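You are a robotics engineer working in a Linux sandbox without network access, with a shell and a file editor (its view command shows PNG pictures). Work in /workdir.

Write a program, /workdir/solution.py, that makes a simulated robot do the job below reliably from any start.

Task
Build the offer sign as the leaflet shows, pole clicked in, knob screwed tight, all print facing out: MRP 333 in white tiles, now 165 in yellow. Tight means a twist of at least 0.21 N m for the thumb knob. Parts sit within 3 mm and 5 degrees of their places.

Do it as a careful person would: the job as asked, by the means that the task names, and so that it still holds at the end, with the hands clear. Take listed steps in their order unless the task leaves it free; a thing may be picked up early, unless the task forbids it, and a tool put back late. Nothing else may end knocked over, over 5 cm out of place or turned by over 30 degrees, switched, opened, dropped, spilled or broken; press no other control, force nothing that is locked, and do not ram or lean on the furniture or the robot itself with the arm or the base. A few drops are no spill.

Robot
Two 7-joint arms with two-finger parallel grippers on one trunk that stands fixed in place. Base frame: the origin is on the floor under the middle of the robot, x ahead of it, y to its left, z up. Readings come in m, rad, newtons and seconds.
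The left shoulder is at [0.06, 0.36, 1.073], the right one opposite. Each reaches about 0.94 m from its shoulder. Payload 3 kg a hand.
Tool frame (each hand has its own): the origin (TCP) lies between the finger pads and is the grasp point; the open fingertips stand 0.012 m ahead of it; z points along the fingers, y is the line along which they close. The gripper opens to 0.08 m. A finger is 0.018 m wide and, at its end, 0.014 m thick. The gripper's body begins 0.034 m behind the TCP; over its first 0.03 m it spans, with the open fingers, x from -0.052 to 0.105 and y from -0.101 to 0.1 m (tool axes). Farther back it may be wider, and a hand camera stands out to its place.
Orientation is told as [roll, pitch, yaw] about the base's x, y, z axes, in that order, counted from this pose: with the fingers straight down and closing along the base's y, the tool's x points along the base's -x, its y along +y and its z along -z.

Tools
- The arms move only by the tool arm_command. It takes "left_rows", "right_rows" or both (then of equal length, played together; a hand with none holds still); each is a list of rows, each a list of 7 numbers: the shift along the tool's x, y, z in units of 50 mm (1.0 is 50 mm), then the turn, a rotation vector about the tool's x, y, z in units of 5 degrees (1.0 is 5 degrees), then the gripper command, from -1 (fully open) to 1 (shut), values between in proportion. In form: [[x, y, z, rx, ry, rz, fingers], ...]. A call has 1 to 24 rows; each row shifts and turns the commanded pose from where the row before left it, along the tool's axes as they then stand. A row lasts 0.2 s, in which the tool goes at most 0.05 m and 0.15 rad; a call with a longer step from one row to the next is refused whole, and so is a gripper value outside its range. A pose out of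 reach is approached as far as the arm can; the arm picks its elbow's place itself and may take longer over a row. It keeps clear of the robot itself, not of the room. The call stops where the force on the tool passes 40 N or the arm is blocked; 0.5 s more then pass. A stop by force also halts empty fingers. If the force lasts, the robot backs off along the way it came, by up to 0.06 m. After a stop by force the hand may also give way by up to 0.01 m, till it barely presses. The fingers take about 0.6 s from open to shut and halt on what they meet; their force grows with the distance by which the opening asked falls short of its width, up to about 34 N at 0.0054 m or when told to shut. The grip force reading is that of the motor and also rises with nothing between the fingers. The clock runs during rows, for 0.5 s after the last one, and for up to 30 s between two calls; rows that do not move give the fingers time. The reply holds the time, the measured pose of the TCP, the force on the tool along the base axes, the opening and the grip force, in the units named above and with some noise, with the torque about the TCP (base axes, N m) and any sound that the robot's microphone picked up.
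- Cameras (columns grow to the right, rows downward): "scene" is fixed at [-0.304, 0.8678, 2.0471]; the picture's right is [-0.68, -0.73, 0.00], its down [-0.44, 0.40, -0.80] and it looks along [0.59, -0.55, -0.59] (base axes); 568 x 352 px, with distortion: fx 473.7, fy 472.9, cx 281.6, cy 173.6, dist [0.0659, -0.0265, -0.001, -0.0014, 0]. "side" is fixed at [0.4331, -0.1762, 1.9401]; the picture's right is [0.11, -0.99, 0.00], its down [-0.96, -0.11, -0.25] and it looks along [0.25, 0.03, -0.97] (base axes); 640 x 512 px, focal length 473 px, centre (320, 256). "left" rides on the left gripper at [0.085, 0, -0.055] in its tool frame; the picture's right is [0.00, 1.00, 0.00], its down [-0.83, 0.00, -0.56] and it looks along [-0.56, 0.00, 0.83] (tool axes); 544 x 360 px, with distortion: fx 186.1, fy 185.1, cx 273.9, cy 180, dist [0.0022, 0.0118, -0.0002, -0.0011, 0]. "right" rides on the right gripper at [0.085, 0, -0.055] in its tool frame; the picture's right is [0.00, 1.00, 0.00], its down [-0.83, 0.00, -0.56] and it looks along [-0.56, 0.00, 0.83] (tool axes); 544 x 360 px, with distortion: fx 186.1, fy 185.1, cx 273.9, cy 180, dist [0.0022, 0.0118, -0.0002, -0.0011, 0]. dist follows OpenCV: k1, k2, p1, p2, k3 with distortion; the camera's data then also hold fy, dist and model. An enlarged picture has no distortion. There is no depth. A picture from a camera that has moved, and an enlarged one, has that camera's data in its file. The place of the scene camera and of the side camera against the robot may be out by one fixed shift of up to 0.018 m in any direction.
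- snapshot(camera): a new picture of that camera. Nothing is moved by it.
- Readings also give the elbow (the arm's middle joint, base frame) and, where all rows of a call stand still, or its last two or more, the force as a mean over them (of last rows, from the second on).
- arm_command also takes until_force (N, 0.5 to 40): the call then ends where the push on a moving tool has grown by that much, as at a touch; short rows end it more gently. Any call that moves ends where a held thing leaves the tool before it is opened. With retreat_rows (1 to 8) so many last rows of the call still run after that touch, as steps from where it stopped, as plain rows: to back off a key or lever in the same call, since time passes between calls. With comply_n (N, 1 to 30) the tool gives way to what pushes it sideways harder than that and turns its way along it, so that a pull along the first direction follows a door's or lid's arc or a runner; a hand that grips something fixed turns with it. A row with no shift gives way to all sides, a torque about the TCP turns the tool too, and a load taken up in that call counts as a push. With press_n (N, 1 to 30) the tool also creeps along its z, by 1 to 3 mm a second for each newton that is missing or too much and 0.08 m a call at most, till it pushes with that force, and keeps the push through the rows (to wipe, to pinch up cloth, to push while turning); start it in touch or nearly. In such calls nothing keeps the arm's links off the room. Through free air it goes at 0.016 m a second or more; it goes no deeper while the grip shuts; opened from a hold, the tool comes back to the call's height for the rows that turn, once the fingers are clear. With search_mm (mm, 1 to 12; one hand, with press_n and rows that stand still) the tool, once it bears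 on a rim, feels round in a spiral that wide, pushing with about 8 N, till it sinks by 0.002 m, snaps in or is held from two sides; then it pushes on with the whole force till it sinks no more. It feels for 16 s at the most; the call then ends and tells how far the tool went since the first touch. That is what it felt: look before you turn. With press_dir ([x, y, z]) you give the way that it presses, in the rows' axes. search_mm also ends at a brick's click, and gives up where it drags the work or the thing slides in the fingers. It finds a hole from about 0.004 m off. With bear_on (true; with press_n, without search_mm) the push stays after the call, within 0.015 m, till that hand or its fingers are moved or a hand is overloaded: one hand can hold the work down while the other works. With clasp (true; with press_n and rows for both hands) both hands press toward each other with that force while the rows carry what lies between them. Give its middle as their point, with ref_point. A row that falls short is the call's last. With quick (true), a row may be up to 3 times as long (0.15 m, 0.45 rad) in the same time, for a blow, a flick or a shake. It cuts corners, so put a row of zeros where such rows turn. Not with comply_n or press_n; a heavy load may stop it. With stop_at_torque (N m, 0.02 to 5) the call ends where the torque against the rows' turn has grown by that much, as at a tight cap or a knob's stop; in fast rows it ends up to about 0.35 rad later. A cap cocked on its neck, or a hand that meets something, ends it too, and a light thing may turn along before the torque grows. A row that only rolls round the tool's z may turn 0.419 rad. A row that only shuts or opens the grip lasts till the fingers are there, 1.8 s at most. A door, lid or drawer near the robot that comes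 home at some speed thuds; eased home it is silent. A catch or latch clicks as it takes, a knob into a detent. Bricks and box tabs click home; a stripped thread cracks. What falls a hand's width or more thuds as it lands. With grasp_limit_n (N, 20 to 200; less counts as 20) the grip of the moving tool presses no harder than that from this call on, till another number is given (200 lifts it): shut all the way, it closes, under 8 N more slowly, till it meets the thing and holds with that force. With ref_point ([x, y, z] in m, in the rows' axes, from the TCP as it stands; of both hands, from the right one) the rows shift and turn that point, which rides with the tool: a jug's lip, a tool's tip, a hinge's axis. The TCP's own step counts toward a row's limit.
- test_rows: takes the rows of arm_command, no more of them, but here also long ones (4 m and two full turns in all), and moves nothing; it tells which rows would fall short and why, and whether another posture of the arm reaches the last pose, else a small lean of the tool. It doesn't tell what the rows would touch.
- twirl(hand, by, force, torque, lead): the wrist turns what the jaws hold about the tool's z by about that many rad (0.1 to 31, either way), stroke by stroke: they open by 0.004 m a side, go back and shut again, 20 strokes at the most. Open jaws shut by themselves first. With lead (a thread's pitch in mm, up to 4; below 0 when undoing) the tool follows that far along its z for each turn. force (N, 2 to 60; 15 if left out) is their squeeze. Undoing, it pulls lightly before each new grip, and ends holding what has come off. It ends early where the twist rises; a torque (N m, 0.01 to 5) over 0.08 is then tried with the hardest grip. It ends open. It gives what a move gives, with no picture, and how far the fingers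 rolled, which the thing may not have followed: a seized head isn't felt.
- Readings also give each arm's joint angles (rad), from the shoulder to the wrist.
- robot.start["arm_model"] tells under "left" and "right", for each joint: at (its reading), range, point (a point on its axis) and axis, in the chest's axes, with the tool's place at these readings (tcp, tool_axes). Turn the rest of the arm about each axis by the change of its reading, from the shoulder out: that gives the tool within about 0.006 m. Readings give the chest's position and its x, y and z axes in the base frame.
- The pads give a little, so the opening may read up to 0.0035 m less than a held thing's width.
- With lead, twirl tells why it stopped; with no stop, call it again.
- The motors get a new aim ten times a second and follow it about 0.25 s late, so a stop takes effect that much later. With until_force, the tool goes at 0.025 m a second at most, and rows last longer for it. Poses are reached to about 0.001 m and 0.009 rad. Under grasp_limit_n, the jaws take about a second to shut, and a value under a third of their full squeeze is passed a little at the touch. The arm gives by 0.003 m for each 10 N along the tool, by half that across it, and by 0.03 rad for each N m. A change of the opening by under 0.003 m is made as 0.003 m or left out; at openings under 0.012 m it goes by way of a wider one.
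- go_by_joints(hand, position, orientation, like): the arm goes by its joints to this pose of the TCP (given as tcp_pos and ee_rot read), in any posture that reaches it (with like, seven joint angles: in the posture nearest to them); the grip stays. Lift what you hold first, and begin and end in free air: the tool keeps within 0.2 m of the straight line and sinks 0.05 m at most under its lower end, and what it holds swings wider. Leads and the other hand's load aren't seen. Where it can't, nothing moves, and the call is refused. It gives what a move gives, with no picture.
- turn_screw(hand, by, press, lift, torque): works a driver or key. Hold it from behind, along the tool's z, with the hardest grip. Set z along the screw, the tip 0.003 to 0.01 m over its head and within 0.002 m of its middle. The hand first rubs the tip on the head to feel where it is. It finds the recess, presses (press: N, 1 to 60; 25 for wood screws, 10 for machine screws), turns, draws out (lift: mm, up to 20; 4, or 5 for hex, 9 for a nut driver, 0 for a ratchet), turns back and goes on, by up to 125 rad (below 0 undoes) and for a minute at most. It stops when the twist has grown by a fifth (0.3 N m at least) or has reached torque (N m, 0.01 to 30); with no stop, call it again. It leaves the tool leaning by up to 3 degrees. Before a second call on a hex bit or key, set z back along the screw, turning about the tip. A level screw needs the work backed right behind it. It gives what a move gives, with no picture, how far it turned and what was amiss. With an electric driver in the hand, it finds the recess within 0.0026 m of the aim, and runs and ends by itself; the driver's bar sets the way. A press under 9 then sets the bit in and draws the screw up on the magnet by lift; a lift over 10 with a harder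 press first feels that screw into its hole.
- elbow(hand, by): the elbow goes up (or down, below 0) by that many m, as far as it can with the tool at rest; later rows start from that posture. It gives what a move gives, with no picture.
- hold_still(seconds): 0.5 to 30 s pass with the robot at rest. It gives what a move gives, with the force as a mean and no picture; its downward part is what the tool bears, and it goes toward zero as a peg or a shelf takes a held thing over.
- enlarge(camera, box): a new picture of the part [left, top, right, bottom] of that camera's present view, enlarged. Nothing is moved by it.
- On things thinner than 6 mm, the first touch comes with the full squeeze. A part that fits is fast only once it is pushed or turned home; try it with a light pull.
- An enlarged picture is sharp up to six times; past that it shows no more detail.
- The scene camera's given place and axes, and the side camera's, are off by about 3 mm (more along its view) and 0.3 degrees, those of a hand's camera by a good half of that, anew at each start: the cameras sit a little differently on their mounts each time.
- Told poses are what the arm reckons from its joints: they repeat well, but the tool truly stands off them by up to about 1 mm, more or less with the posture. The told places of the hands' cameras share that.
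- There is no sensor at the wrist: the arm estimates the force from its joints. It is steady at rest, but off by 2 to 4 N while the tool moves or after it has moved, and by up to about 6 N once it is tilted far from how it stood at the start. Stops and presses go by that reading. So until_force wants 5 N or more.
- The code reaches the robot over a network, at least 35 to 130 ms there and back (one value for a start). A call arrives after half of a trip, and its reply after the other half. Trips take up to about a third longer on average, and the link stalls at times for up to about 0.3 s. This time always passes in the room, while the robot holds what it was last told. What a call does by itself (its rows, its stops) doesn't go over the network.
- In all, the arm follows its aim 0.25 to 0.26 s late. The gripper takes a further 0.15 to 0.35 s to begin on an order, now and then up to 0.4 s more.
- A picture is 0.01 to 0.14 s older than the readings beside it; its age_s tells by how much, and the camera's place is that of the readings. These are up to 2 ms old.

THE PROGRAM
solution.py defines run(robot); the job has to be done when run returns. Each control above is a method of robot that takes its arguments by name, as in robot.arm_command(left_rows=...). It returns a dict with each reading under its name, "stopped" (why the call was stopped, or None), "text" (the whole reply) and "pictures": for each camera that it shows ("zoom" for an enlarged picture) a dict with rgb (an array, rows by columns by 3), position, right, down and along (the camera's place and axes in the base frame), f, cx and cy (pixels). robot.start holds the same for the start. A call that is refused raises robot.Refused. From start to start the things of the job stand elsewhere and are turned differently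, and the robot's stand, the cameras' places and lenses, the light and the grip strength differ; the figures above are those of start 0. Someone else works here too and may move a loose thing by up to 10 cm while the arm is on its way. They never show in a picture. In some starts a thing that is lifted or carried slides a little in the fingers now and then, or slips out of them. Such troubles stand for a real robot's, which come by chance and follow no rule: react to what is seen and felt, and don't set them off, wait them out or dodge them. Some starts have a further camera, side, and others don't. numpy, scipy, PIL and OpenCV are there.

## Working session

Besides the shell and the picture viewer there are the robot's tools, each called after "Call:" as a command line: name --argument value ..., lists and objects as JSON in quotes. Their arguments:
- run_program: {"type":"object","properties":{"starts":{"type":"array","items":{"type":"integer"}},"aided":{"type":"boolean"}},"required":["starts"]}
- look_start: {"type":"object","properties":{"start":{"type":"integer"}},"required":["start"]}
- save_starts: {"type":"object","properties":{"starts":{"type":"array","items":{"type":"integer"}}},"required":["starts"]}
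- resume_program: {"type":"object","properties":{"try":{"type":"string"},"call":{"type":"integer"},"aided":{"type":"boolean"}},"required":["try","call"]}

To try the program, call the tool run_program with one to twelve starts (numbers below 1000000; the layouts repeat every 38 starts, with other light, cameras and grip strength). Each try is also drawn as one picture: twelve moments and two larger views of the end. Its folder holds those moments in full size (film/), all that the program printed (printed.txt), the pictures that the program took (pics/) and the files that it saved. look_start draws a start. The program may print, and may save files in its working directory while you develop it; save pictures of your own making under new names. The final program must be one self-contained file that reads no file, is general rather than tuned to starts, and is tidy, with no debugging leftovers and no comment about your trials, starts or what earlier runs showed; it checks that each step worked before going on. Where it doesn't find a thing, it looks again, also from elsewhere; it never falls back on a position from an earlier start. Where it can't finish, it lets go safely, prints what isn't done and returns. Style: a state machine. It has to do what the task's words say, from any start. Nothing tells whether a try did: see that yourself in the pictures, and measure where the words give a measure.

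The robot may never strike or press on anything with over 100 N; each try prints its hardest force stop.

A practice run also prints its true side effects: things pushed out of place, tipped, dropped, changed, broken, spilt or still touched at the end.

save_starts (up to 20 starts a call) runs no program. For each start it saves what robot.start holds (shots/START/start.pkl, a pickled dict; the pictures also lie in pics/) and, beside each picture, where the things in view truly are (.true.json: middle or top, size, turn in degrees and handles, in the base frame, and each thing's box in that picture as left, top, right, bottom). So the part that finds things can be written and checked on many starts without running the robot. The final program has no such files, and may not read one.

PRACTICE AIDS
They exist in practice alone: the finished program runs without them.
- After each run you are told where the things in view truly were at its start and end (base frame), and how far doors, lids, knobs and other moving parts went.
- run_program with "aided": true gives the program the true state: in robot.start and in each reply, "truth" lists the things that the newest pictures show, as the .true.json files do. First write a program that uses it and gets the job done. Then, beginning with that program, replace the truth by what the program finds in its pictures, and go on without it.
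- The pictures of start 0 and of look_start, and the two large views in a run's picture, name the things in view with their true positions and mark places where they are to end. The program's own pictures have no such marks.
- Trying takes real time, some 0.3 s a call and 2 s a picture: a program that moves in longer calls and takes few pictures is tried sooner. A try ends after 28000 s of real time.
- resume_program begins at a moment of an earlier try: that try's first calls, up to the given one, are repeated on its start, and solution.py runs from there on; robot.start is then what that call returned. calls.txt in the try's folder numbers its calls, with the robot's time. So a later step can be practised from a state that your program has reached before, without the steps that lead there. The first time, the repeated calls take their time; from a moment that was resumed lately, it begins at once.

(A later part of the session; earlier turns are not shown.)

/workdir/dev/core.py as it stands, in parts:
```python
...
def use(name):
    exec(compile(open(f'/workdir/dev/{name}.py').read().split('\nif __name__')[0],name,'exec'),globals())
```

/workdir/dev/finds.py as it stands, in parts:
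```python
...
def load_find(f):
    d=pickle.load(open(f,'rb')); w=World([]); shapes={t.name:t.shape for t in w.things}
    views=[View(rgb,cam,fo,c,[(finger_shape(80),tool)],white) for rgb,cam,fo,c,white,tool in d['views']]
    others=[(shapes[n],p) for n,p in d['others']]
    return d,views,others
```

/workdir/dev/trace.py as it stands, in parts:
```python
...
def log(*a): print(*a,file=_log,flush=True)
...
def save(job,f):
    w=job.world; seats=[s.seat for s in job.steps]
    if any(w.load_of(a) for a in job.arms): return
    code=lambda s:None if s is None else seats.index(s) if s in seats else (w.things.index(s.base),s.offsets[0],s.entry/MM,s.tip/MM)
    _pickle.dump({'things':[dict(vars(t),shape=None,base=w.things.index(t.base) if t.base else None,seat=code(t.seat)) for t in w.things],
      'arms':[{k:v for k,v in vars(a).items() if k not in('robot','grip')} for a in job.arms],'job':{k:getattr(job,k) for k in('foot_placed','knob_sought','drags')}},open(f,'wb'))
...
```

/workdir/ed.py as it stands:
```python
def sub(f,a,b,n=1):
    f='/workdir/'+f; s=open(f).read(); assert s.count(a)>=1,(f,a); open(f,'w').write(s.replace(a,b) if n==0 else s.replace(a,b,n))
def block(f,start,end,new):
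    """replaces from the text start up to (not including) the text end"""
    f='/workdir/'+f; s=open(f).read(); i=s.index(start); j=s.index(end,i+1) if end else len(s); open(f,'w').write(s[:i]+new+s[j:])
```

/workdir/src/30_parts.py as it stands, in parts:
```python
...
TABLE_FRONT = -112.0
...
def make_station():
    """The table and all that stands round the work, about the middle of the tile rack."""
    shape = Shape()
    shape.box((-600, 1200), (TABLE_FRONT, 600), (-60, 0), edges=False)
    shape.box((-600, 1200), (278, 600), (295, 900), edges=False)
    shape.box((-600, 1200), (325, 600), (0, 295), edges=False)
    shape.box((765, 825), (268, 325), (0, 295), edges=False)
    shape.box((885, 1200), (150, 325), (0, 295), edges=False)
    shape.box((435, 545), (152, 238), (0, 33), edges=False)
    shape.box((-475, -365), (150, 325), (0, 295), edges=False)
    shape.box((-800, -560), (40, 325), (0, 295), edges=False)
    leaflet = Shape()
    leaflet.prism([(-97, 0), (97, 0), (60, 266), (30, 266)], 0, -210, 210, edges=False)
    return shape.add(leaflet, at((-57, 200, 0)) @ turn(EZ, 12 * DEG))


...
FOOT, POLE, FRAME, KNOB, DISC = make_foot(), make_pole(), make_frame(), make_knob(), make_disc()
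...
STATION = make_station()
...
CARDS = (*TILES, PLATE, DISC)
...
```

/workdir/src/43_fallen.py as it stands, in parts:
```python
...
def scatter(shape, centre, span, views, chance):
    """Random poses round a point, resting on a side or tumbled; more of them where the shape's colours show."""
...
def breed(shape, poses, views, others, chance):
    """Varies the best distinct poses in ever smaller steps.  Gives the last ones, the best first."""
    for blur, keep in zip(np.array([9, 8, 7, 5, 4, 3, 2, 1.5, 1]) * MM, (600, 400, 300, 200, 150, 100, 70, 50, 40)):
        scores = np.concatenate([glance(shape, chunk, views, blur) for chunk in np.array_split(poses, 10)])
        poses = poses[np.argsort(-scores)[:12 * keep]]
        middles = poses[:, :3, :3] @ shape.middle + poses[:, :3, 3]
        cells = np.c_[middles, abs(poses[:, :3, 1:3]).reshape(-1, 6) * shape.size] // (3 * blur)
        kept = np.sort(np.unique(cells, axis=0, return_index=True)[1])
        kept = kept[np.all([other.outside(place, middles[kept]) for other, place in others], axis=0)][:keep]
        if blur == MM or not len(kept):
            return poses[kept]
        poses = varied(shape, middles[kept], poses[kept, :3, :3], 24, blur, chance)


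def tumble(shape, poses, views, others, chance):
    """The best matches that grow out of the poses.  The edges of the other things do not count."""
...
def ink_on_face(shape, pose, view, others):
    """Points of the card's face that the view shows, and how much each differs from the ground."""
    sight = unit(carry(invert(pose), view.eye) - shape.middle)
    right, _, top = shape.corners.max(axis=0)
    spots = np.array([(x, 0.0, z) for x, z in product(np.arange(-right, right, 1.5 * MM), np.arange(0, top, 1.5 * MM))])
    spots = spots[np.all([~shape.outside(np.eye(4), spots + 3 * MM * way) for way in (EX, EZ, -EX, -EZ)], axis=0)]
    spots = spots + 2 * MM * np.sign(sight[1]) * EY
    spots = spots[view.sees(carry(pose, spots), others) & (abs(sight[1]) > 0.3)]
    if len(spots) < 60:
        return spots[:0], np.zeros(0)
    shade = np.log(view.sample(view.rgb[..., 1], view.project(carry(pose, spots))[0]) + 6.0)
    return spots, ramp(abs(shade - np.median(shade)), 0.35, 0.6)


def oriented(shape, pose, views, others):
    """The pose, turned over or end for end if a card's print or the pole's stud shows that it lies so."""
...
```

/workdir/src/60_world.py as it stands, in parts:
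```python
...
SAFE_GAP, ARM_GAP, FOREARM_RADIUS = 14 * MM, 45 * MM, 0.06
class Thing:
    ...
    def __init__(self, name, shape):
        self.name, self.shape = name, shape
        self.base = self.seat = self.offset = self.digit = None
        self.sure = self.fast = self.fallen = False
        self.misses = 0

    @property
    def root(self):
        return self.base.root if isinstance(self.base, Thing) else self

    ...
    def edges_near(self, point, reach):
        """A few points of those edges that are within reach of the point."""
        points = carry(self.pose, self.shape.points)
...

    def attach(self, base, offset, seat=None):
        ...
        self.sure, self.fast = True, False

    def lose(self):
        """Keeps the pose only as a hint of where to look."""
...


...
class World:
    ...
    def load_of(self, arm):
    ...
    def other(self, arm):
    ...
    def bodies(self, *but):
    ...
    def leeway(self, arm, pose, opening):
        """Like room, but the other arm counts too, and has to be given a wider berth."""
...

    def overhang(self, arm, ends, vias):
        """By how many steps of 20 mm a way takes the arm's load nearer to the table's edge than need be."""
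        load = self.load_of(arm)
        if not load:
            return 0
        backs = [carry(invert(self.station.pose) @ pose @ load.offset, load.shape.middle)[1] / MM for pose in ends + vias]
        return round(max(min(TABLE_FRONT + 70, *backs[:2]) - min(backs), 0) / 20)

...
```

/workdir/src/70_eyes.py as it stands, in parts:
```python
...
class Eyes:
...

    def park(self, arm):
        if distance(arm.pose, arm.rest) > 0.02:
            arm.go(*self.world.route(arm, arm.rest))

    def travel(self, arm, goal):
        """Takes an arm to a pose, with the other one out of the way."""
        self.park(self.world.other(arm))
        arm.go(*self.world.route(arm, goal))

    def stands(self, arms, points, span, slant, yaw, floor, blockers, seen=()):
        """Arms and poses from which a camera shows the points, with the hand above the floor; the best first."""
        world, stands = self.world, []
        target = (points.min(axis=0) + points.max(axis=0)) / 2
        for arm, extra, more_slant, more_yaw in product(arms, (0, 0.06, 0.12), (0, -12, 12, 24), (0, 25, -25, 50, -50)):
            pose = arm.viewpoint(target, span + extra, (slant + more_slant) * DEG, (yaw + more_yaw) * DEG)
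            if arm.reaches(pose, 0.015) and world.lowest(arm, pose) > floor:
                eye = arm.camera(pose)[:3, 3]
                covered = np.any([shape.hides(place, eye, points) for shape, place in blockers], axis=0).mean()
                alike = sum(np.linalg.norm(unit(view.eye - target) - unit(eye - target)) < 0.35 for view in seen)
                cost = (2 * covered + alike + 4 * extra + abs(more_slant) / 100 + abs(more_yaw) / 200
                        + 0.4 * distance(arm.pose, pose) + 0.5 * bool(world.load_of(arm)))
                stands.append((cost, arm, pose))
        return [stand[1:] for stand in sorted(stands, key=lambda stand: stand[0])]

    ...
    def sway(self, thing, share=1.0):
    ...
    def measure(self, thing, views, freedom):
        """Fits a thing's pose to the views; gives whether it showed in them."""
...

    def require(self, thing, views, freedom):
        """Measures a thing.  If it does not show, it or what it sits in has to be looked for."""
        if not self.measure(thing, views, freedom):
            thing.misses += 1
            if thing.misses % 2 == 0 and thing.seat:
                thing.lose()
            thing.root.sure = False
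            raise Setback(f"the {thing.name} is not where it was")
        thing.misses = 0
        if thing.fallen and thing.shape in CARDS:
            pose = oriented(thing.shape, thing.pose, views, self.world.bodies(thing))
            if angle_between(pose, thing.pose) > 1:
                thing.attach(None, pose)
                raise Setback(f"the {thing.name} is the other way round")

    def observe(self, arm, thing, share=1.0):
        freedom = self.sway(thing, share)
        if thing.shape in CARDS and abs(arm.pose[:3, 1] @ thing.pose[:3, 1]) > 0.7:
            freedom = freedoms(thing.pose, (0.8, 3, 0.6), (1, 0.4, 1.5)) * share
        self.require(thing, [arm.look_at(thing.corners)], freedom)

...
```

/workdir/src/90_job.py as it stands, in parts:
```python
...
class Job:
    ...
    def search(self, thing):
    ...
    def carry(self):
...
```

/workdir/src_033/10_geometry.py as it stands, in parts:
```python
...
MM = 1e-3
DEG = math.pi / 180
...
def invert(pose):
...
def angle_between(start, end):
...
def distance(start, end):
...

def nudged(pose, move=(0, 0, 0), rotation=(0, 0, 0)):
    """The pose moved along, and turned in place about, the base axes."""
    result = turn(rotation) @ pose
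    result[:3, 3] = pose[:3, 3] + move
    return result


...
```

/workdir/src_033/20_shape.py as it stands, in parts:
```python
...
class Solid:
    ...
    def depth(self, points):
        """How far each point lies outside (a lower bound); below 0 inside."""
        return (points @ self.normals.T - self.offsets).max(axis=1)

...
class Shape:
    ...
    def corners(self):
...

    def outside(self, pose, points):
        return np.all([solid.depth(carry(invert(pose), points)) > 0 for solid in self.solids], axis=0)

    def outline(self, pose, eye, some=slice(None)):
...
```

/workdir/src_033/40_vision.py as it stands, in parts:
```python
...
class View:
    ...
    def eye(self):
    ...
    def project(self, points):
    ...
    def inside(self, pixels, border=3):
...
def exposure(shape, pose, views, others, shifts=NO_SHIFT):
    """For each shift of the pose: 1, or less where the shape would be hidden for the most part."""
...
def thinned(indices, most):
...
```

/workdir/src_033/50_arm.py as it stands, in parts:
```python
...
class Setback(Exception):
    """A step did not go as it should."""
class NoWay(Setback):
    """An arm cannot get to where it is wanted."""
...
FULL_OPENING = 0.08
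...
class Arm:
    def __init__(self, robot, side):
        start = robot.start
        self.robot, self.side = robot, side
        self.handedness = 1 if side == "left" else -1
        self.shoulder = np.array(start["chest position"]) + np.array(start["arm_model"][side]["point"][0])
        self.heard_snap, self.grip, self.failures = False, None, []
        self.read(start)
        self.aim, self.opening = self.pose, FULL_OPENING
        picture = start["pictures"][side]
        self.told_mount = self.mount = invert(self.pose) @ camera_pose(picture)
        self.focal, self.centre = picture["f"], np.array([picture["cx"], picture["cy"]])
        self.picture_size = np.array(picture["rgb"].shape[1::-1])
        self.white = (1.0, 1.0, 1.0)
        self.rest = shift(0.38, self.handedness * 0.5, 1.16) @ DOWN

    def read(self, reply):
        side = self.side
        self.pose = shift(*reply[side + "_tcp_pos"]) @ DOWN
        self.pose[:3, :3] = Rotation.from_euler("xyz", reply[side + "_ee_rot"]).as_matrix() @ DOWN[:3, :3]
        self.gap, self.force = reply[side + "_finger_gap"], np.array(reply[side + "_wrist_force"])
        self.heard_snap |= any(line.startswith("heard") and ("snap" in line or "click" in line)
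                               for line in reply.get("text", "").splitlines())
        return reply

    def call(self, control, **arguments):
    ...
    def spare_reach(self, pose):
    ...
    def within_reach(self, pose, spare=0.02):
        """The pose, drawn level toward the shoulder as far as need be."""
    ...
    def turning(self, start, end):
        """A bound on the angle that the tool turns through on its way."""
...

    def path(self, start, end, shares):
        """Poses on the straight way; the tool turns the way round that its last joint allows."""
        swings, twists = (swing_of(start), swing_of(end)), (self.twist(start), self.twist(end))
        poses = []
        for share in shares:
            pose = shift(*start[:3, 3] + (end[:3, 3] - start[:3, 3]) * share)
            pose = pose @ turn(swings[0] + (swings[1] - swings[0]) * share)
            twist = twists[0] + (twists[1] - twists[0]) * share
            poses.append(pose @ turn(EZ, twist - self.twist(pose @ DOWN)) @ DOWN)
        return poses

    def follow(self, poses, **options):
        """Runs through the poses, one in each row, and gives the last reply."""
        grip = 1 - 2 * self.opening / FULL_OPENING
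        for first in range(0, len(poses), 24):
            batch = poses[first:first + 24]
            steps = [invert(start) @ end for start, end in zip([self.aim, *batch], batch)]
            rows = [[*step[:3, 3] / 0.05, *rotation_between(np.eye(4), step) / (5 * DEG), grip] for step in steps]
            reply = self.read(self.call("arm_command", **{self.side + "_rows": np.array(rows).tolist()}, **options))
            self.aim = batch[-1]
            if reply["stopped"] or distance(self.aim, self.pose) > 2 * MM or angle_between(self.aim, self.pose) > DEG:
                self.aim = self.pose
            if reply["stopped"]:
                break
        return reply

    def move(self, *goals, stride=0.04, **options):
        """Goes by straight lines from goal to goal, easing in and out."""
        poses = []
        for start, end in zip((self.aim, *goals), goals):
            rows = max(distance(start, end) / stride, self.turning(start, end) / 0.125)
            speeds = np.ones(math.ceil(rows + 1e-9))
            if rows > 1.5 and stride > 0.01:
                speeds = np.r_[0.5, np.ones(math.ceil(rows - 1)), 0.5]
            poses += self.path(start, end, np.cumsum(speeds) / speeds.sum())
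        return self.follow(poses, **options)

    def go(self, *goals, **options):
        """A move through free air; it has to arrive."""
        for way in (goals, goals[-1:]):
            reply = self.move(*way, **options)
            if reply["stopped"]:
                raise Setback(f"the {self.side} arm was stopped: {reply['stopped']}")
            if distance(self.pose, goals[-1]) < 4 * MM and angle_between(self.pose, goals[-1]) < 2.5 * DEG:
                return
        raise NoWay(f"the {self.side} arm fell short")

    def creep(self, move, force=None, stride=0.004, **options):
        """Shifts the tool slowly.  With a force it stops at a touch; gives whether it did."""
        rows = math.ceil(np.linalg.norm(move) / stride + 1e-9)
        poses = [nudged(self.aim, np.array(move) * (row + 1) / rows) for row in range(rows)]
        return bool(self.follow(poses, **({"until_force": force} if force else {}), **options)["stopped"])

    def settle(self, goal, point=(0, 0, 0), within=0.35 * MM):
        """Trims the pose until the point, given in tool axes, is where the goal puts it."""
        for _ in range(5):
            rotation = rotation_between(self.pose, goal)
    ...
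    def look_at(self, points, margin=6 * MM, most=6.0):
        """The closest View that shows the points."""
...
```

```bash
cd /workdir
python3 - <<'E'
from ed import *
A='src/50_arm.py'
sub(A,'''        self.aim, self.opening = self.pose, FULL_OPENING
''','''        self.aim, self.opening, self.easy_posture = self.pose, FULL_OPENING, self.joints
''')
sub(A,'''np.array(reply[side + "_wrist_force"])
''','''np.array(reply[side + "_wrist_force"])
        self.joints = list(reply[side + "_joint angles"])
''')
block(A,'''            self.aim = batch[-1]
''','''    def creep(''','''            self.aim = batch[-1]
            if reply["stopped"] or not near(self.pose, self.aim, 2 * MM, DEG):
                self.aim = self.pose
                break
        return reply

    def move(self, goal, stride):
        """Goes by a straight line, easing in and out."""
        rows = max(distance(self.aim, goal) / stride, self.turning(self.aim, goal) / 0.125)
        speeds = np.ones(math.ceil(rows + 1e-9))
        if rows > 1.5 and stride > 0.01:
            speeds = np.r_[0.5, np.ones(math.ceil(rows - 1)), 0.5]
        return self.follow(self.path(self.aim, goal, np.cumsum(speeds) / speeds.sum()))

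    def go(self, *goals, stride=0.04):
        """A move through free air, from goal to goal; it has to arrive."""
        for goal in goals:
            slack = 1 if goal is goals[-1] else 2.5
            for _ in range(3):
                stopped = self.move(goal, stride)["stopped"]
                if stopped:
                    raise Setback(f"the {self.side} arm was stopped: {stopped}")
                if near(self.pose, goal, slack * 4 * MM, slack * 2.5 * DEG):
                    break
            else:
                raise NoWay(f"the {self.side} arm fell short")

    def contorted(self):
        return max(abs(angle) for angle in self.joints[:6:2]) > 1.9

    def unwind(self):
        """From near its rest, goes there by its joints and takes up its usual posture."""
        self.read(self.call("go_by_joints", hand=self.side, position=self.rest[:3, 3].tolist(),
                            orientation=[0.0, 0.0, 0.0], like=self.easy_posture))
        self.aim = self.pose

''')
sub('src/10_geometry.py','''def nudged(''','''def near(start, end, length, angle):
    return distance(start, end) < length and angle_between(start, end) < angle


def nudged(''')
E
grep -n "\.move(\|\.go(.*=" src/*.py; grep -n "near\b" src/*.py; sed -n 283,303p src/40_vision.py; grep -h "joint angles" runs/033_start19/calls.txt | head -2; head -c 1500 runs/033_start19/calls.txt
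```

```text
src/50_arm.py:159:                stopped = self.move(goal, stride)["stopped"]
src/50_arm.py:191:            self.go(nudged(self.aim, miss, rotation), stride=0.008)
src/50_arm.py:206:        self.go(self.within_reach(raised(self.aim, height), 0.003), stride=0.012)
src/90_job.py:189:        arm.go(arm.within_reach(drawn_back(part.pose @ each.pose, 0.018), 0.003), stride=0.015)
src/90_job.py:265:        arm.go(goal, stride=0.008)
src/90_job.py:357:        arm.go(raised(stand, 0.014), stride=0.008)
src/10_geometry.py:53:def near(start, end, length, angle):
src/40_vision.py:52:        """How well an edge with this normal shows near each point, and whether the point is in the picture."""
src/40_vision.py:242:    """The edges that pictures show near a shape at a pose, and how a small move would meet them."""
src/40_vision.py:271:        """For each move and model point, how near and strong its edges are."""
src/50_arm.py:141:            if reply["stopped"] or not near(self.pose, self.aim, 2 * MM, DEG):
src/50_arm.py:162:                if near(self.pose, goal, slack * 4 * MM, slack * 2.5 * DEG):
src/50_arm.py:171:        """From near its rest, goes there by its joints and takes up its usual posture."""
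src/60_world.py:52:    def edges_near(self, point, reach):
src/70_eyes.py:69:        near = sorted(filter(shows_well, self.arms), key=lambda arm: distance(arm.camera(), thing.pose))
src/70_eyes.py:70:        arm = near[0] if near else self.stand_over(thing.corners, 0.14 + thing.shape.size, 45, hidden=[thing])
src/70_eyes.py:87:        points = np.vstack([part.edges_near(seat.mouth, 0.2 if part is world.pole else 0.08), base.edges_near(seat.mouth, 0.04)])
src/70_eyes.py:212:        """Gives whether a thing is found round a point.  If it is gone from where it just was, it is near."""
src/90_job.py:257:            self.eyes.require(base, [*views, arm.look_at(base.edges_near(seat.mouth, 0.11))], self.eyes.sway(base, 0.6))
            best = likeness.argmax(axis=1)[:, None]
            miss = np.take_along_axis(misses, best, axis=1)[:, 0]
            weight = np.take_along_axis(likeness, best, axis=1)[:, 0] * self.weights
            weight = weight / (4 * (max(blur / 2, 0.25 * MM) ** 2 + (0.6 * self.pixel) ** 2))
            rates = self.rates @ freedom
            normal = rates.T @ (rates * weight[:, None]) + np.eye(len(move))
            move = move + np.linalg.solve(normal, rates.T @ (weight * miss) - move - drift)
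        return move


def freedoms(axes=np.eye(4), move=(0, 0, 0), rotation=(0, 0, 0)):
    """The moves that a fit may make: so many mm along, and degrees about, the given axes."""
    table = np.zeros((6, 6))
    table[:3, :3] = axes[:3, :3] * np.array(move) * MM
    table[3:, 3:] = axes[:3, :3] * np.array(rotation) * DEG
    return table[:, np.abs(table).sum(axis=0) > 0]


def fit(shape, pose, views, freedom, others=(), pivot=None, tries=10):
    """Fits a pose to the pictures' edges.  The score tells how well the edges and colours show."""
    pivot = shape.middle if pivot is None else invert(pose)[:3] @ np.append(pivot, 1)
1 0.1 s enlarge
2 0.2 s enlarge
3 0.3 s enlarge
4 0.4 s enlarge
5 1.9 s arm_command
6 1.9 s enlarge
7 2.0 s enlarge
8 3.4 s arm_command
9 3.5 s enlarge
10 3.6 s enlarge
11 36.0 s arm_command
12 38.1 s arm_command
13 38.2 s enlarge
14 41.1 s arm_command
15 41.2 s enlarge
16 42.2 s enlarge
17 43.4 s arm_command
18 46.3 s arm_command
19 49.2 s arm_command
20 49.3 s enlarge
21 53.0 s arm_command
22 53.1 s enlarge
23 54.1 s enlarge
24 56.6 s arm_command
25 56.7 s enlarge
26 61.0 s arm_command
27 61.0 s enlarge
28 62.4 s enlarge
29 64.7 s arm_command
30 64.7 s enlarge
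31 71.7 s arm_command
32 71.8 s enlarge
33 74.4 s enlarge
34 78.1 s arm_command
35 81.5 s arm_command
36 81.6 s enlarge
37 81.8 s enlarge
38 85.5 s arm_command
39 88.9 s arm_command
40 89.0 s enlarge
41 94.2 s arm_command
42 94.3 s enlarge
43 100.2 s arm_command
44 100.3 s enlarge
45 101.7 s enlarge
46 108.1 s arm_command
47 112.4 s arm_command
48 113.8 s arm_command
49 113.9 s enlarge
50 115.4 s arm_command
51 115.5 s enlarge
52 116.3 s arm_command
53 117.5 s arm_command
54 118.7 s arm_command
55 121.0 s arm_command
56 122.7 s arm_command
57 123.8 s arm_command
58 125.6 s arm_command
59 125.7 s enlarge
60 129.8 s arm_command
61 129.9 s enlarge
62 131.1 s enlarge
63 134.2 s arm_command
64 134.3 s enlarge
65 135.8 s arm_command
66 135.8 s enlarge
67 136.7 s arm_command
68 137.5 s arm_command
69 138.2 s arm_command
70 139.0 s arm_command
71 139.8 s arm_command
72 141.2 s arm_command
73 142.4 s arm_command
74 144.4 s arm
```

```bash
cd /workdir; python3 - <<'E'
from ed import *
A='src/50_arm.py'
block(A,'''            self.aim = batch[-1]
''','''    def move(''','''            self.aim = batch[-1]
            halted = reply["stopped"] or not near(self.pose, self.aim, 8 * MM, 1.3 * DEG)
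            if halted or not near(self.pose, self.aim, 2 * MM, DEG):
                self.aim = self.pose
            if halted:
                break
        return reply

''')
W='src/60_world.py'
block(W,'    def overhang(',None,'''    def hazard(self, arm, way):
        """How much harm it would do if the load fell on this way: more from higher up, and near the table's edge."""
        load, back = self.load_of(arm), invert(self.station.pose)
        middles = np.array([carry(back @ pose @ load.offset, load.shape.middle) for pose in way])
        risks = middles[:, 2] + 4 * np.maximum(TABLE_FRONT * MM + 0.07 - middles[:, 1], 0)
        return (risks[1:] + risks[:-1]) @ [arm.length(*leg) + 0.02 for leg in zip(way, way[1:])]

    def route(self, arm, goal):
        """The poses by which the arm gets to the goal without touching anything.  A load is kept low."""
        start, opening, known = arm.aim, max(arm.opening, arm.gap), {}
        ends = [(pose, self.leeway(arm, pose, opening) - 2 * MM) for pose in (start, goal)]
        least_spare = min(0.006, arm.spare_reach(start), arm.spare_reach(goal)) - MM

        def free(pose):
            need = min(SAFE_GAP - 2 * MM, *(room + 0.2 * distance(pose, end) for end, room in ends))
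            return self.leeway(arm, pose, opening) >= need

        def passable(first, second):
            key = first.tobytes() + second.tobytes()
            if key not in known:
                count = math.ceil(arm.length(first, second) / 0.016 + 1e-9)
                poses = arm.path(first, second, (np.arange(count) + 1) / count)
                known[key] = all(arm.spare_reach(pose) > least_spare for pose in poses) and all(
                    free(pose) for offset in (2, 0, 1, 3) for pose in poses[offset::4])
            return known[key]

        ways = [[start, *vias, goal] for vias in detours(arm, start, goal)]
        if self.load_of(arm):
            ways = sorted(ways + [[start, *vias, goal] for vias in low_detours(arm, start, goal)], key=partial(self.hazard, arm))
        for way in ways:
            legs = list(zip(way, way[1:]))
            if all(passable(*leg) for leg in (legs[0], *legs[:0:-1])):
                return way[1:]
        raise NoWay(f"the {arm.side} arm has no free way")


def detours(arm, start, goal):
    """Ways from start to goal, the plainest first."""
    yield []
    top = max(start[2, 3], goal[2, 3])
    for back, rise in product((0.0, 0.07, 0.15), (0.0, 0.04, 0.08, 0.13, 0.19)):
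        ends = [arm.within_reach(nudged(pose, (-back, 0, top + rise - pose[2, 3]))) for pose in (start, goal)]
        yield [via for via, end in zip(ends, (start, goal)) if distance(via, end) > 4 * MM]
        if rise and arm.length(*ends) > 0.15:
            halfway = arm.path(*ends, [0.5])[0]
            yield [ends[0], arm.within_reach(nudged(halfway, (-0.12, 0, 0.03))), ends[1]]
    chance = np.random.default_rng(0)
    for _ in range(60):
        yield [arm.within_reach(nudged(pose, chance.uniform((-0.16, -0.1, 0), (0.02, 0.1, 0.2))))
               for pose in (start, goal)]


def low_detours(arm, start, goal):
    """Ways that rise only a little at the start, and come up to the goal from before or beside it."""
    aside = math.copysign(1, start[1, 3] - goal[1, 3])
    firsts = [(0, 0, rise) for rise in (0.02, 0.04, 0.07, 0.1, 0.14)]
    lasts = [(-back, aside * side, rise) for back, side in ((0, 0), (0.04, 0), (0.03, 0.08), (0, 0.15)) for rise in (0, 0.03)]
    firsts, lasts = ([[]] + [[arm.within_reach(nudged(pose, move), 0.008)] for move in moves if any(move)]
                     for pose, moves in ((start, firsts), (goal, lasts)))
    return [first + last for first, last in product(firsts, lasts)]
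''')
sub(A,'''    def path(self''','''    def length(self, start, end):
        """A bound on how far a point of the hand goes on its way."""
        return distance(start, end) + 0.13 * self.turning(start, end)

    def path(self''')
sub(W,'''        self.misses = 0
''','''        self.misses, self.sightings = 0, []
''')
E_='src/70_eyes.py'
block(E_,'    def park(','    def stands(','''    def park(self, arm):
        """Takes an arm to its rest, and there into its usual posture if it has lost that."""
        if arm.contorted():
            with suppress(NoWay):
                arm.go(*self.world.route(arm, nudged(arm.aim, (arm.rest - arm.aim)[:3, 3])))
            if distance(arm.pose, arm.rest) < 0.15:
                arm.unwind()
        if distance(arm.pose, arm.rest) > 0.02:
            arm.go(*self.world.route(arm, arm.rest))

    def travel(self, arm, goal):
        """Takes an arm to a pose, with the other one out of the way."""
        self.park(self.world.other(arm))
        if arm.contorted():
            self.park(arm)
        arm.go(*self.world.route(arm, goal))

''')
block(E_,'    def require(','    def observe(','''    def hidden(self, thing, views):
        return exposure(thing.shape, thing.pose, views, self.world.bodies(thing))[0] < 0.3

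    def require(self, thing, views, freedom):
        """Measures a thing, unless others hide it.  If it does not show, it or what it sits in has to be looked for."""
        if self.measure(thing, views, freedom):
            thing.misses = 0
        elif not self.hidden(thing, views):
            thing.misses += 1
            if thing.misses % 2 or not thing.fast:
                if thing.misses % 2 == 0 and thing.seat:
                    thing.lose()
                thing.root.sure = False
                raise Setback(f"the {thing.name} is not where it was")
        if thing.fallen and thing.shape in CARDS:
            pose = oriented(thing.shape, thing.pose, views, self.world.bodies(thing))
            if angle_between(pose, thing.pose) > 1:
                thing.attach(None, pose)
                raise Setback(f"the {thing.name} is the other way round")

''')
J='src/90_job.py'
sub(J,'''            self.eyes.require(base, [*views, arm.look_at(base.edges_near(seat.mouth, 0.11))], self.eyes.sway(base, 0.6))
            if part.shape is not FRAME and (not each.short or self.setbacks[self.step]):
''','''            both = [*views, arm.look_at(base.edges_near(seat.mouth, 0.11))]
            self.eyes.require(base, both, self.eyes.sway(base, 0.6))
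            if self.eyes.hidden(base, both) or part.shape is not FRAME and (not each.short or self.setbacks[self.step]):
''')
E
python3 - <<'E'
exec(open('/workdir/dev/finds.py').read())
import time
# how far do false and true finds sink into the other things?
import re
for run in sorted(glob.glob('/workdir/runs/033_start*')):
    for line in open(run+'/log.txt'):
        m=re.search(r'(tum\d+) close \d (\S+).* at \[(.*?)\] y \[(.*?)\] z \[(.*?)\]\s+err \[(.*?)\]',line)
        if m and float(m[2])>.3:
            d,views,others=load_find(f'{run}/{m[1]}.pkl'); shape={t.name:t.shape for t in World([]).things}[d['name']]
            c,y,z,e=(np.array(m[i].split(),float) for i in(3,4,5,6))
            st=[p for s,p in others if s is STATION][0]; loc=carry(invert(st),c*MM)/MM
            leaf=STATION.solids[-1].depth(loc[None]*MM)[0]/MM
            print(run[-8:],m[1],d['name'],m[2],'err %.0f'%np.linalg.norm(e),'station',loc.round(0),'leaflet depth %.1f'%leaf) if np.linalg.norm(e)>10 else None
E
```

```text
3_start1 tum04 pole 0.33 err 37 station [545. 139.  34.] leaflet depth 366.6
3_start1 tum06 pole 0.45 err 375 station [156. 233.  32.] leaflet depth 5.7
3_start1 tum12 pole 0.51 err 548 station [-25. 115.  12.] leaflet depth -1.9
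3_start1 tum14 pole 0.41 err 506 station [ 16. 120.  21.] leaflet depth 5.5
3_start1 tum16 pole 0.33 err 469 station [ 54. 134.  22.] leaflet depth 1.3
3_start1 tum19 pole 0.42 err 616 station [-93. 100.  15.] leaflet depth 0.5
3_start1 tum26 pole 0.58 err 458 station [ 64. 134.  12.] leaflet depth -1.7
3_start1 tum28 pole 0.45 err 469 station [ 53. 130.  18.] leaflet depth 2.8
3_start1 tum34 pole 0.38 err 676 station [-151.   87.   13.] leaflet depth 0.6
3_start1 tum41 pole 0.45 err 467 station [ 55. 132.  14.] leaflet depth -0.2
3_start1 tum44 pole 0.41 err 467 station [ 55. 131.  17.] leaflet depth 2.1
3_start1 tum46 pole 0.31 err 626 station [-102.   96.   13.] leaflet depth 1.3
3_start1 tum47 pole 0.56 err 618 station [-94. 100.  13.] leaflet depth -1.0
3_start1 tum50 pole 0.40 err 467 station [ 56. 129.  19.] leaflet depth 4.3
3_start1 tum52 pole 0.42 err 467 station [ 55. 131.  16.] leaflet depth 1.3
3_start1 tum53 pole 0.58 err 539 station [-16. 118.  11.] leaflet depth -2.3
3_start1 tum56 pole 0.41 err 467 station [ 55. 131.  17.] leaflet depth 1.9
3_start1 tum60 pole 0.60 err 457 station [ 65. 135.  12.] leaflet depth -2.1
3_start1 tum62 pole 0.33 err 461 station [ 61. 131.  20.] leaflet depth 4.0
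3_start1 tum64 pole 0.31 err 469 station [ 53. 135.  20.] leaflet depth -0.8
3_start1 tum65 pole 0.40 err 472 station [ 50. 130.  18.] leaflet depth 2.0
3_start1 tum68 pole 0.34 err 594 station [-70. 101.  29.] leaflet depth 10.3
3_start1 tum70 pole 0.35 err 101 station [559.  90.  80.] leaflet depth 369.5
3_start1 tum73 pole 0.35 err 442 station [ 81. 135.  21.] leaflet depth 4.9
_start11 tum09 pole 0.55 err 410 station [-103.   98.   14.] leaflet depth 0.3
_start13 tum05 white tile 0.35 err 156 station [324. -86.  10.] leaflet depth 240.4
_start13 tum07 white tile 0.72 err 174 station [ 66. 138.  14.] leaflet depth -4.2
_start13 tum09 white tile 0.57 err 187 station [121. 147.  18.] leaflet depth 0.4
_start13 tum11 white tile 0.67 err 172 station [ 64. 136.  15.] leaflet depth -2.1
_start13 tum13 white tile 0.68 err 181 station [ 92. 143.  14.] leaflet depth -3.1
_start13 tum15 white tile 0.35 err 140 station [-40. 111.  22.] leaflet depth 3.6
_start13 tum17 white tile 0.50 err 169 station [ 82. 139.  17.] leaflet depth -0.0
_start13 tum19 white tile 0.56 err 171 station [ 65. 136.  17.] leaflet depth -0.6
_start13 tum21 white tile 0.61 err 175 station [ 70. 139.  14.] leaflet depth -3.5
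_start13 tum23 white tile 0.58 err 188 station [121. 148.  17.] leaflet depth -0.4
_start13 tum25 white tile 0.55 err 171 station [ 65. 136.  16.] leaflet depth -0.9
_start13 tum27 white tile 0.63 err 172 station [ 64. 137.  15.] leaflet depth -2.4
_start13 tum29 white tile 0.53 err 171 station [ 65. 136.  17.] leaflet depth -0.6
_start13 tum31 white tile 0.52 err 171 station [ 65. 135.  17.] leaflet depth 0.1
_start24 tum05 white tile 0.33 err 148 station [330. -52.  26.] leaflet depth 219.0
_start24 tum06 white tile 0.41 err 179 station [133. 148.  51.] leaflet depth 16.5
_start24 tum14 name plate 0.34 err 1187 station [ 92. 144.  43.] leaflet depth 8.3
3_start8 tum04 pole 0.37 err 265 station [ 38. 126.  26.] leaflet depth 6.7
3_start8 tum11 pole 0.49 err 405 station [-107.  102.   13.] leaflet depth -5.0
3_start8 tum12 pole 0.39 err 447 station [-151.   89.   20.] leaflet depth 0.8
3_start8 tum17 pole 0.34 err 342 station [-43. 109.  20.] leaflet depth 3.9
3_start8 tum20 pole 0.35 err 406 station [-109.   98.   18.] leaflet depth 0.6
3_start8 tum21 pole 0.35 err 457 station [-162.   88.   19.] leaflet depth -0.2
```

```bash
cd /workdir; python3 - <<'E'
from ed import *
sub('src/20_shape.py','''    def outside(self, pose, points):
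        return np.all([solid.depth(carry(invert(pose), points)) > 0 for solid in self.solids], axis=0)
''','''    def depth(self, pose, points):
        """How far each point lies outside (a lower bound); below 0 inside."""
        return np.min([solid.depth(carry(invert(pose), points)) for solid in self.solids], axis=0)
''')
sub('src/20_shape.py','''        return (points @ self.normals.T - self.offsets).max(axis=1)''','''        return (points @ self.normals.T - self.offsets).max(axis=-1)''')
F='src/43_fallen.py'
sub(F,'''        kept = kept[np.all([other.outside(place, middles[kept]) for other, place in others], axis=0)][:keep]
''','''        points = np.vstack([shape.middle, shape.corners[thinned(np.arange(len(shape.corners)), 20)]])
        points = points @ np.swapaxes(poses[kept, :3, :3], 1, 2) + poses[kept, None, :3, 3]
        depths = np.min([other.depth(place, points) for other, place in others], axis=0)
        kept = kept[(depths[:, 0] > 0) & (depths.min(axis=1) > -4.5 * MM - blur)][:keep]
''')
sub(F,'''[~shape.outside(np.eye(4), spots + 3 * MM * way) for''','''[shape.depth(np.eye(4), spots + 3 * MM * way) < 0 for''')
sub('src/30_parts.py','''[(-97, 0), (97, 0), (60, 266), (30, 266)]''','''[(-108, 0), (97, 0), (60, 266), (25, 266)]''')
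E
cat > dev/tumtest.py <<'E'
exec(open('/workdir/dev/finds.py').read())
import sys,time
KEY={'pole':'sign pole','frame':'sign frame','knob':'thumb knob','disc':'offer disc'}
def true_middle(d,others):
    key=KEY.get(d['name'],d['name']).split(); shape={t.name:t.shape for t in World([]).things}[d['name']]
    c=[np.array(t['centre']) for t in d['truth'] if all(k in t['name'] for k in key) and 'centre' in t]
    c=[x for x in c if all(np.linalg.norm(x-carry(p,s.middle))>.004 for s,p in others if s is shape)]
    return shape,(c[0] if c else None)
if __name__=='__main__':
  for f in sys.argv[1:]:
    d,views,others=load_find(f); shape,c=true_middle(d,others)
    if not d['far'] or c is None or abs(c-d['target'])[:2].max()>.2: continue
    t0=time.time(); ch=np.random.default_rng(1); ms=tumble(shape,scatter(shape,d['target'],.18,views,ch),views,others,ch)
    print(f[5:],d['name'],(c/MM).round(0),'off',((c-d['target'])[:2]/MM).round(0),' '.join('%.2f(%.0f)'%(m.score,np.linalg.norm(carry(m.pose,shape.middle)-c)/MM) for m in ms),'%.0fs'%(time.time()-t0),flush=True)
E
(python3 dev/tumtest.py runs/033_start{0,6,7,8,11,19,21,24}/tum0[1-9].pkl > v/t1.txt 2>&1 &) ; timeout 550 python3 dev/tumtest.py runs/033_start{13,1,2,20}/tum0[1-9].pkl; sleep 20; cat v/t1.txt
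```

```text
033_start13/tum06.pkl white tile [695. 171. 905.] off [-75.  -4.] 0.37(164) 0.29(199) 0.37(164) 0.24(201) 0.22(198) 0.24(167) 7s
033_start13/tum08.pkl white tile [695. 171. 905.] off [-174.    2.] 0.34(171) 0.26(196) 0.34(183) 0.27(159) 0.00(352) 0.00(347) 6s
033_start1/tum01.pkl pole [ 829. -287.  884.] off [ 60. -53.] 0.22(35) 0.22(35) 0.21(31) 0.18(148) 0.19(31) 0.19(29) 8s
033_start1/tum03.pkl pole [ 829. -287.  884.] off [110.  58.] 0.51(53) 0.51(62) 0.41(56) 0.41(65) 0.41(66) 0.15(41) 8s
033_start2/tum01.pkl pole [767. -63. 892.] off [ -1. -65.] 0.46(2) 0.46(2) 0.34(8) 0.17(18) 9s
033_start2/tum03.pkl pole [ 684. -523.  884.] off [-0.  1.] 0.60(2) 0.60(2) 7s
033_start2/tum05.pkl frame [669. -17. 917.] off [-42. -10.] 0.14(18) 0.16(8) 0.10(29) 0.12(16) 0.11(29) 0.10(22) 10s
033_start2/tum06.pkl frame [669. -17. 917.] off [-102.  -33.] 0.11(43) 0.11(41) 0.12(42) 0.10(42) 0.10(19) 0.11(47) 12s
033_start0/tum01.pkl pole [ 978. -488.  884.] off [138. -30.] 0.61(2) 0.61(2) 0.58(1) 0.56(1) 0.51(2) 8s
033_start0/tum03.pkl pole [ 978. -488.  884.] off [-1. -1.] 0.60(2) 0.59(2) 0.58(2) 0.57(2) 8s
033_start0/tum05.pkl pole [ 978. -488.  884.] off [-2. -0.] 0.63(3) 0.63(2) 0.63(3) 0.58(3) 9s
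033_start0/tum07.pkl pole [ 978. -488.  884.] off [-2. -1.] 0.63(2) 0.59(2) 0.59(3) 0.48(8) 0.37(5) 8s
033_start0/tum09.pkl pole [ 978. -488.  884.] off [-2.  0.] 0.60(3) 0.60(3) 0.59(3) 0.52(3) 8s
033_start6/tum01.pkl yellow tile [669. 373. 904.] off [-15. 149.] 0.45(6) 0.37(6) 0.39(9) 0.34(7) 0.37(7) 0.25(13) 6s
033_start6/tum03.pkl yellow tile [669. 373. 904.] off [-0. -1.] 0.62(0) 0.61(0) 0.62(1) 0.62(1) 0.58(2) 0.34(11) 6s
033_start6/tum05.pkl yellow tile [669. 373. 904.] off [-0. -0.] 0.62(0) 0.62(1) 0.61(0) 9s
033_start6/tum07.pkl yellow tile [669. 373. 904.] off [-0. -1.] 0.59(1) 0.58(0) 0.59(1) 0.45(3) 0.34(3) 0.34(3) 7s
033_start6/tum09.pkl yellow tile [669. 373. 904.] off [-0. -1.] 0.60(2) 0.58(0) 0.56(1) 0.55(0) 0.40(10) 7s
033_start7/tum01.pkl yellow tile [636. 334. 901.] off [-22.  -1.] 0.37(2) 0.36(2) 5s
033_start7/tum03.pkl yellow tile [576. 588. 878.] off [-12.  49.] 0.68(2) 0.68(2) 0.68(2) 5s
```

```bash
cd /workdir; cat v/t1.txt | tail -n +13; cat > dev/tumshow.py <<'E'
exec(open('/workdir/dev/core.py').read()); use('tumtest')
rows=[]
for f in sys.argv[1:]:
    d,views,others=load_find(f); shape,c=true_middle(d,others); ims=[]
    for v in views:
        im=np.clip(v.rgb*1.4,0,255).astype(np.uint8).copy()
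        if c is not None: cv2.circle(im,tuple(int(x) for x in v.project(c)[0]),int(v.focal*shape.size/v.project(c)[1]*1.1),(255,0,255),1)
        ims.append(cv2.resize(im,(544,358)))
    rows.append(np.hstack(ims+[0*ims[0]]*(3-len(ims))))
Image.fromarray(np.vstack(rows)).save('/workdir/v/a.png')
E
python3 dev/tumshow.py runs/033_start13/tum06.pkl runs/033_start1/tum01.pkl runs/033_start1/tum03.pkl runs/033_start2/tum05.pkl
```

```text
033_start7/tum05.pkl yellow tile [665. 598. 878.] off [90.  9.] 0.71(2) 0.70(2) 0.69(2) 6s
```

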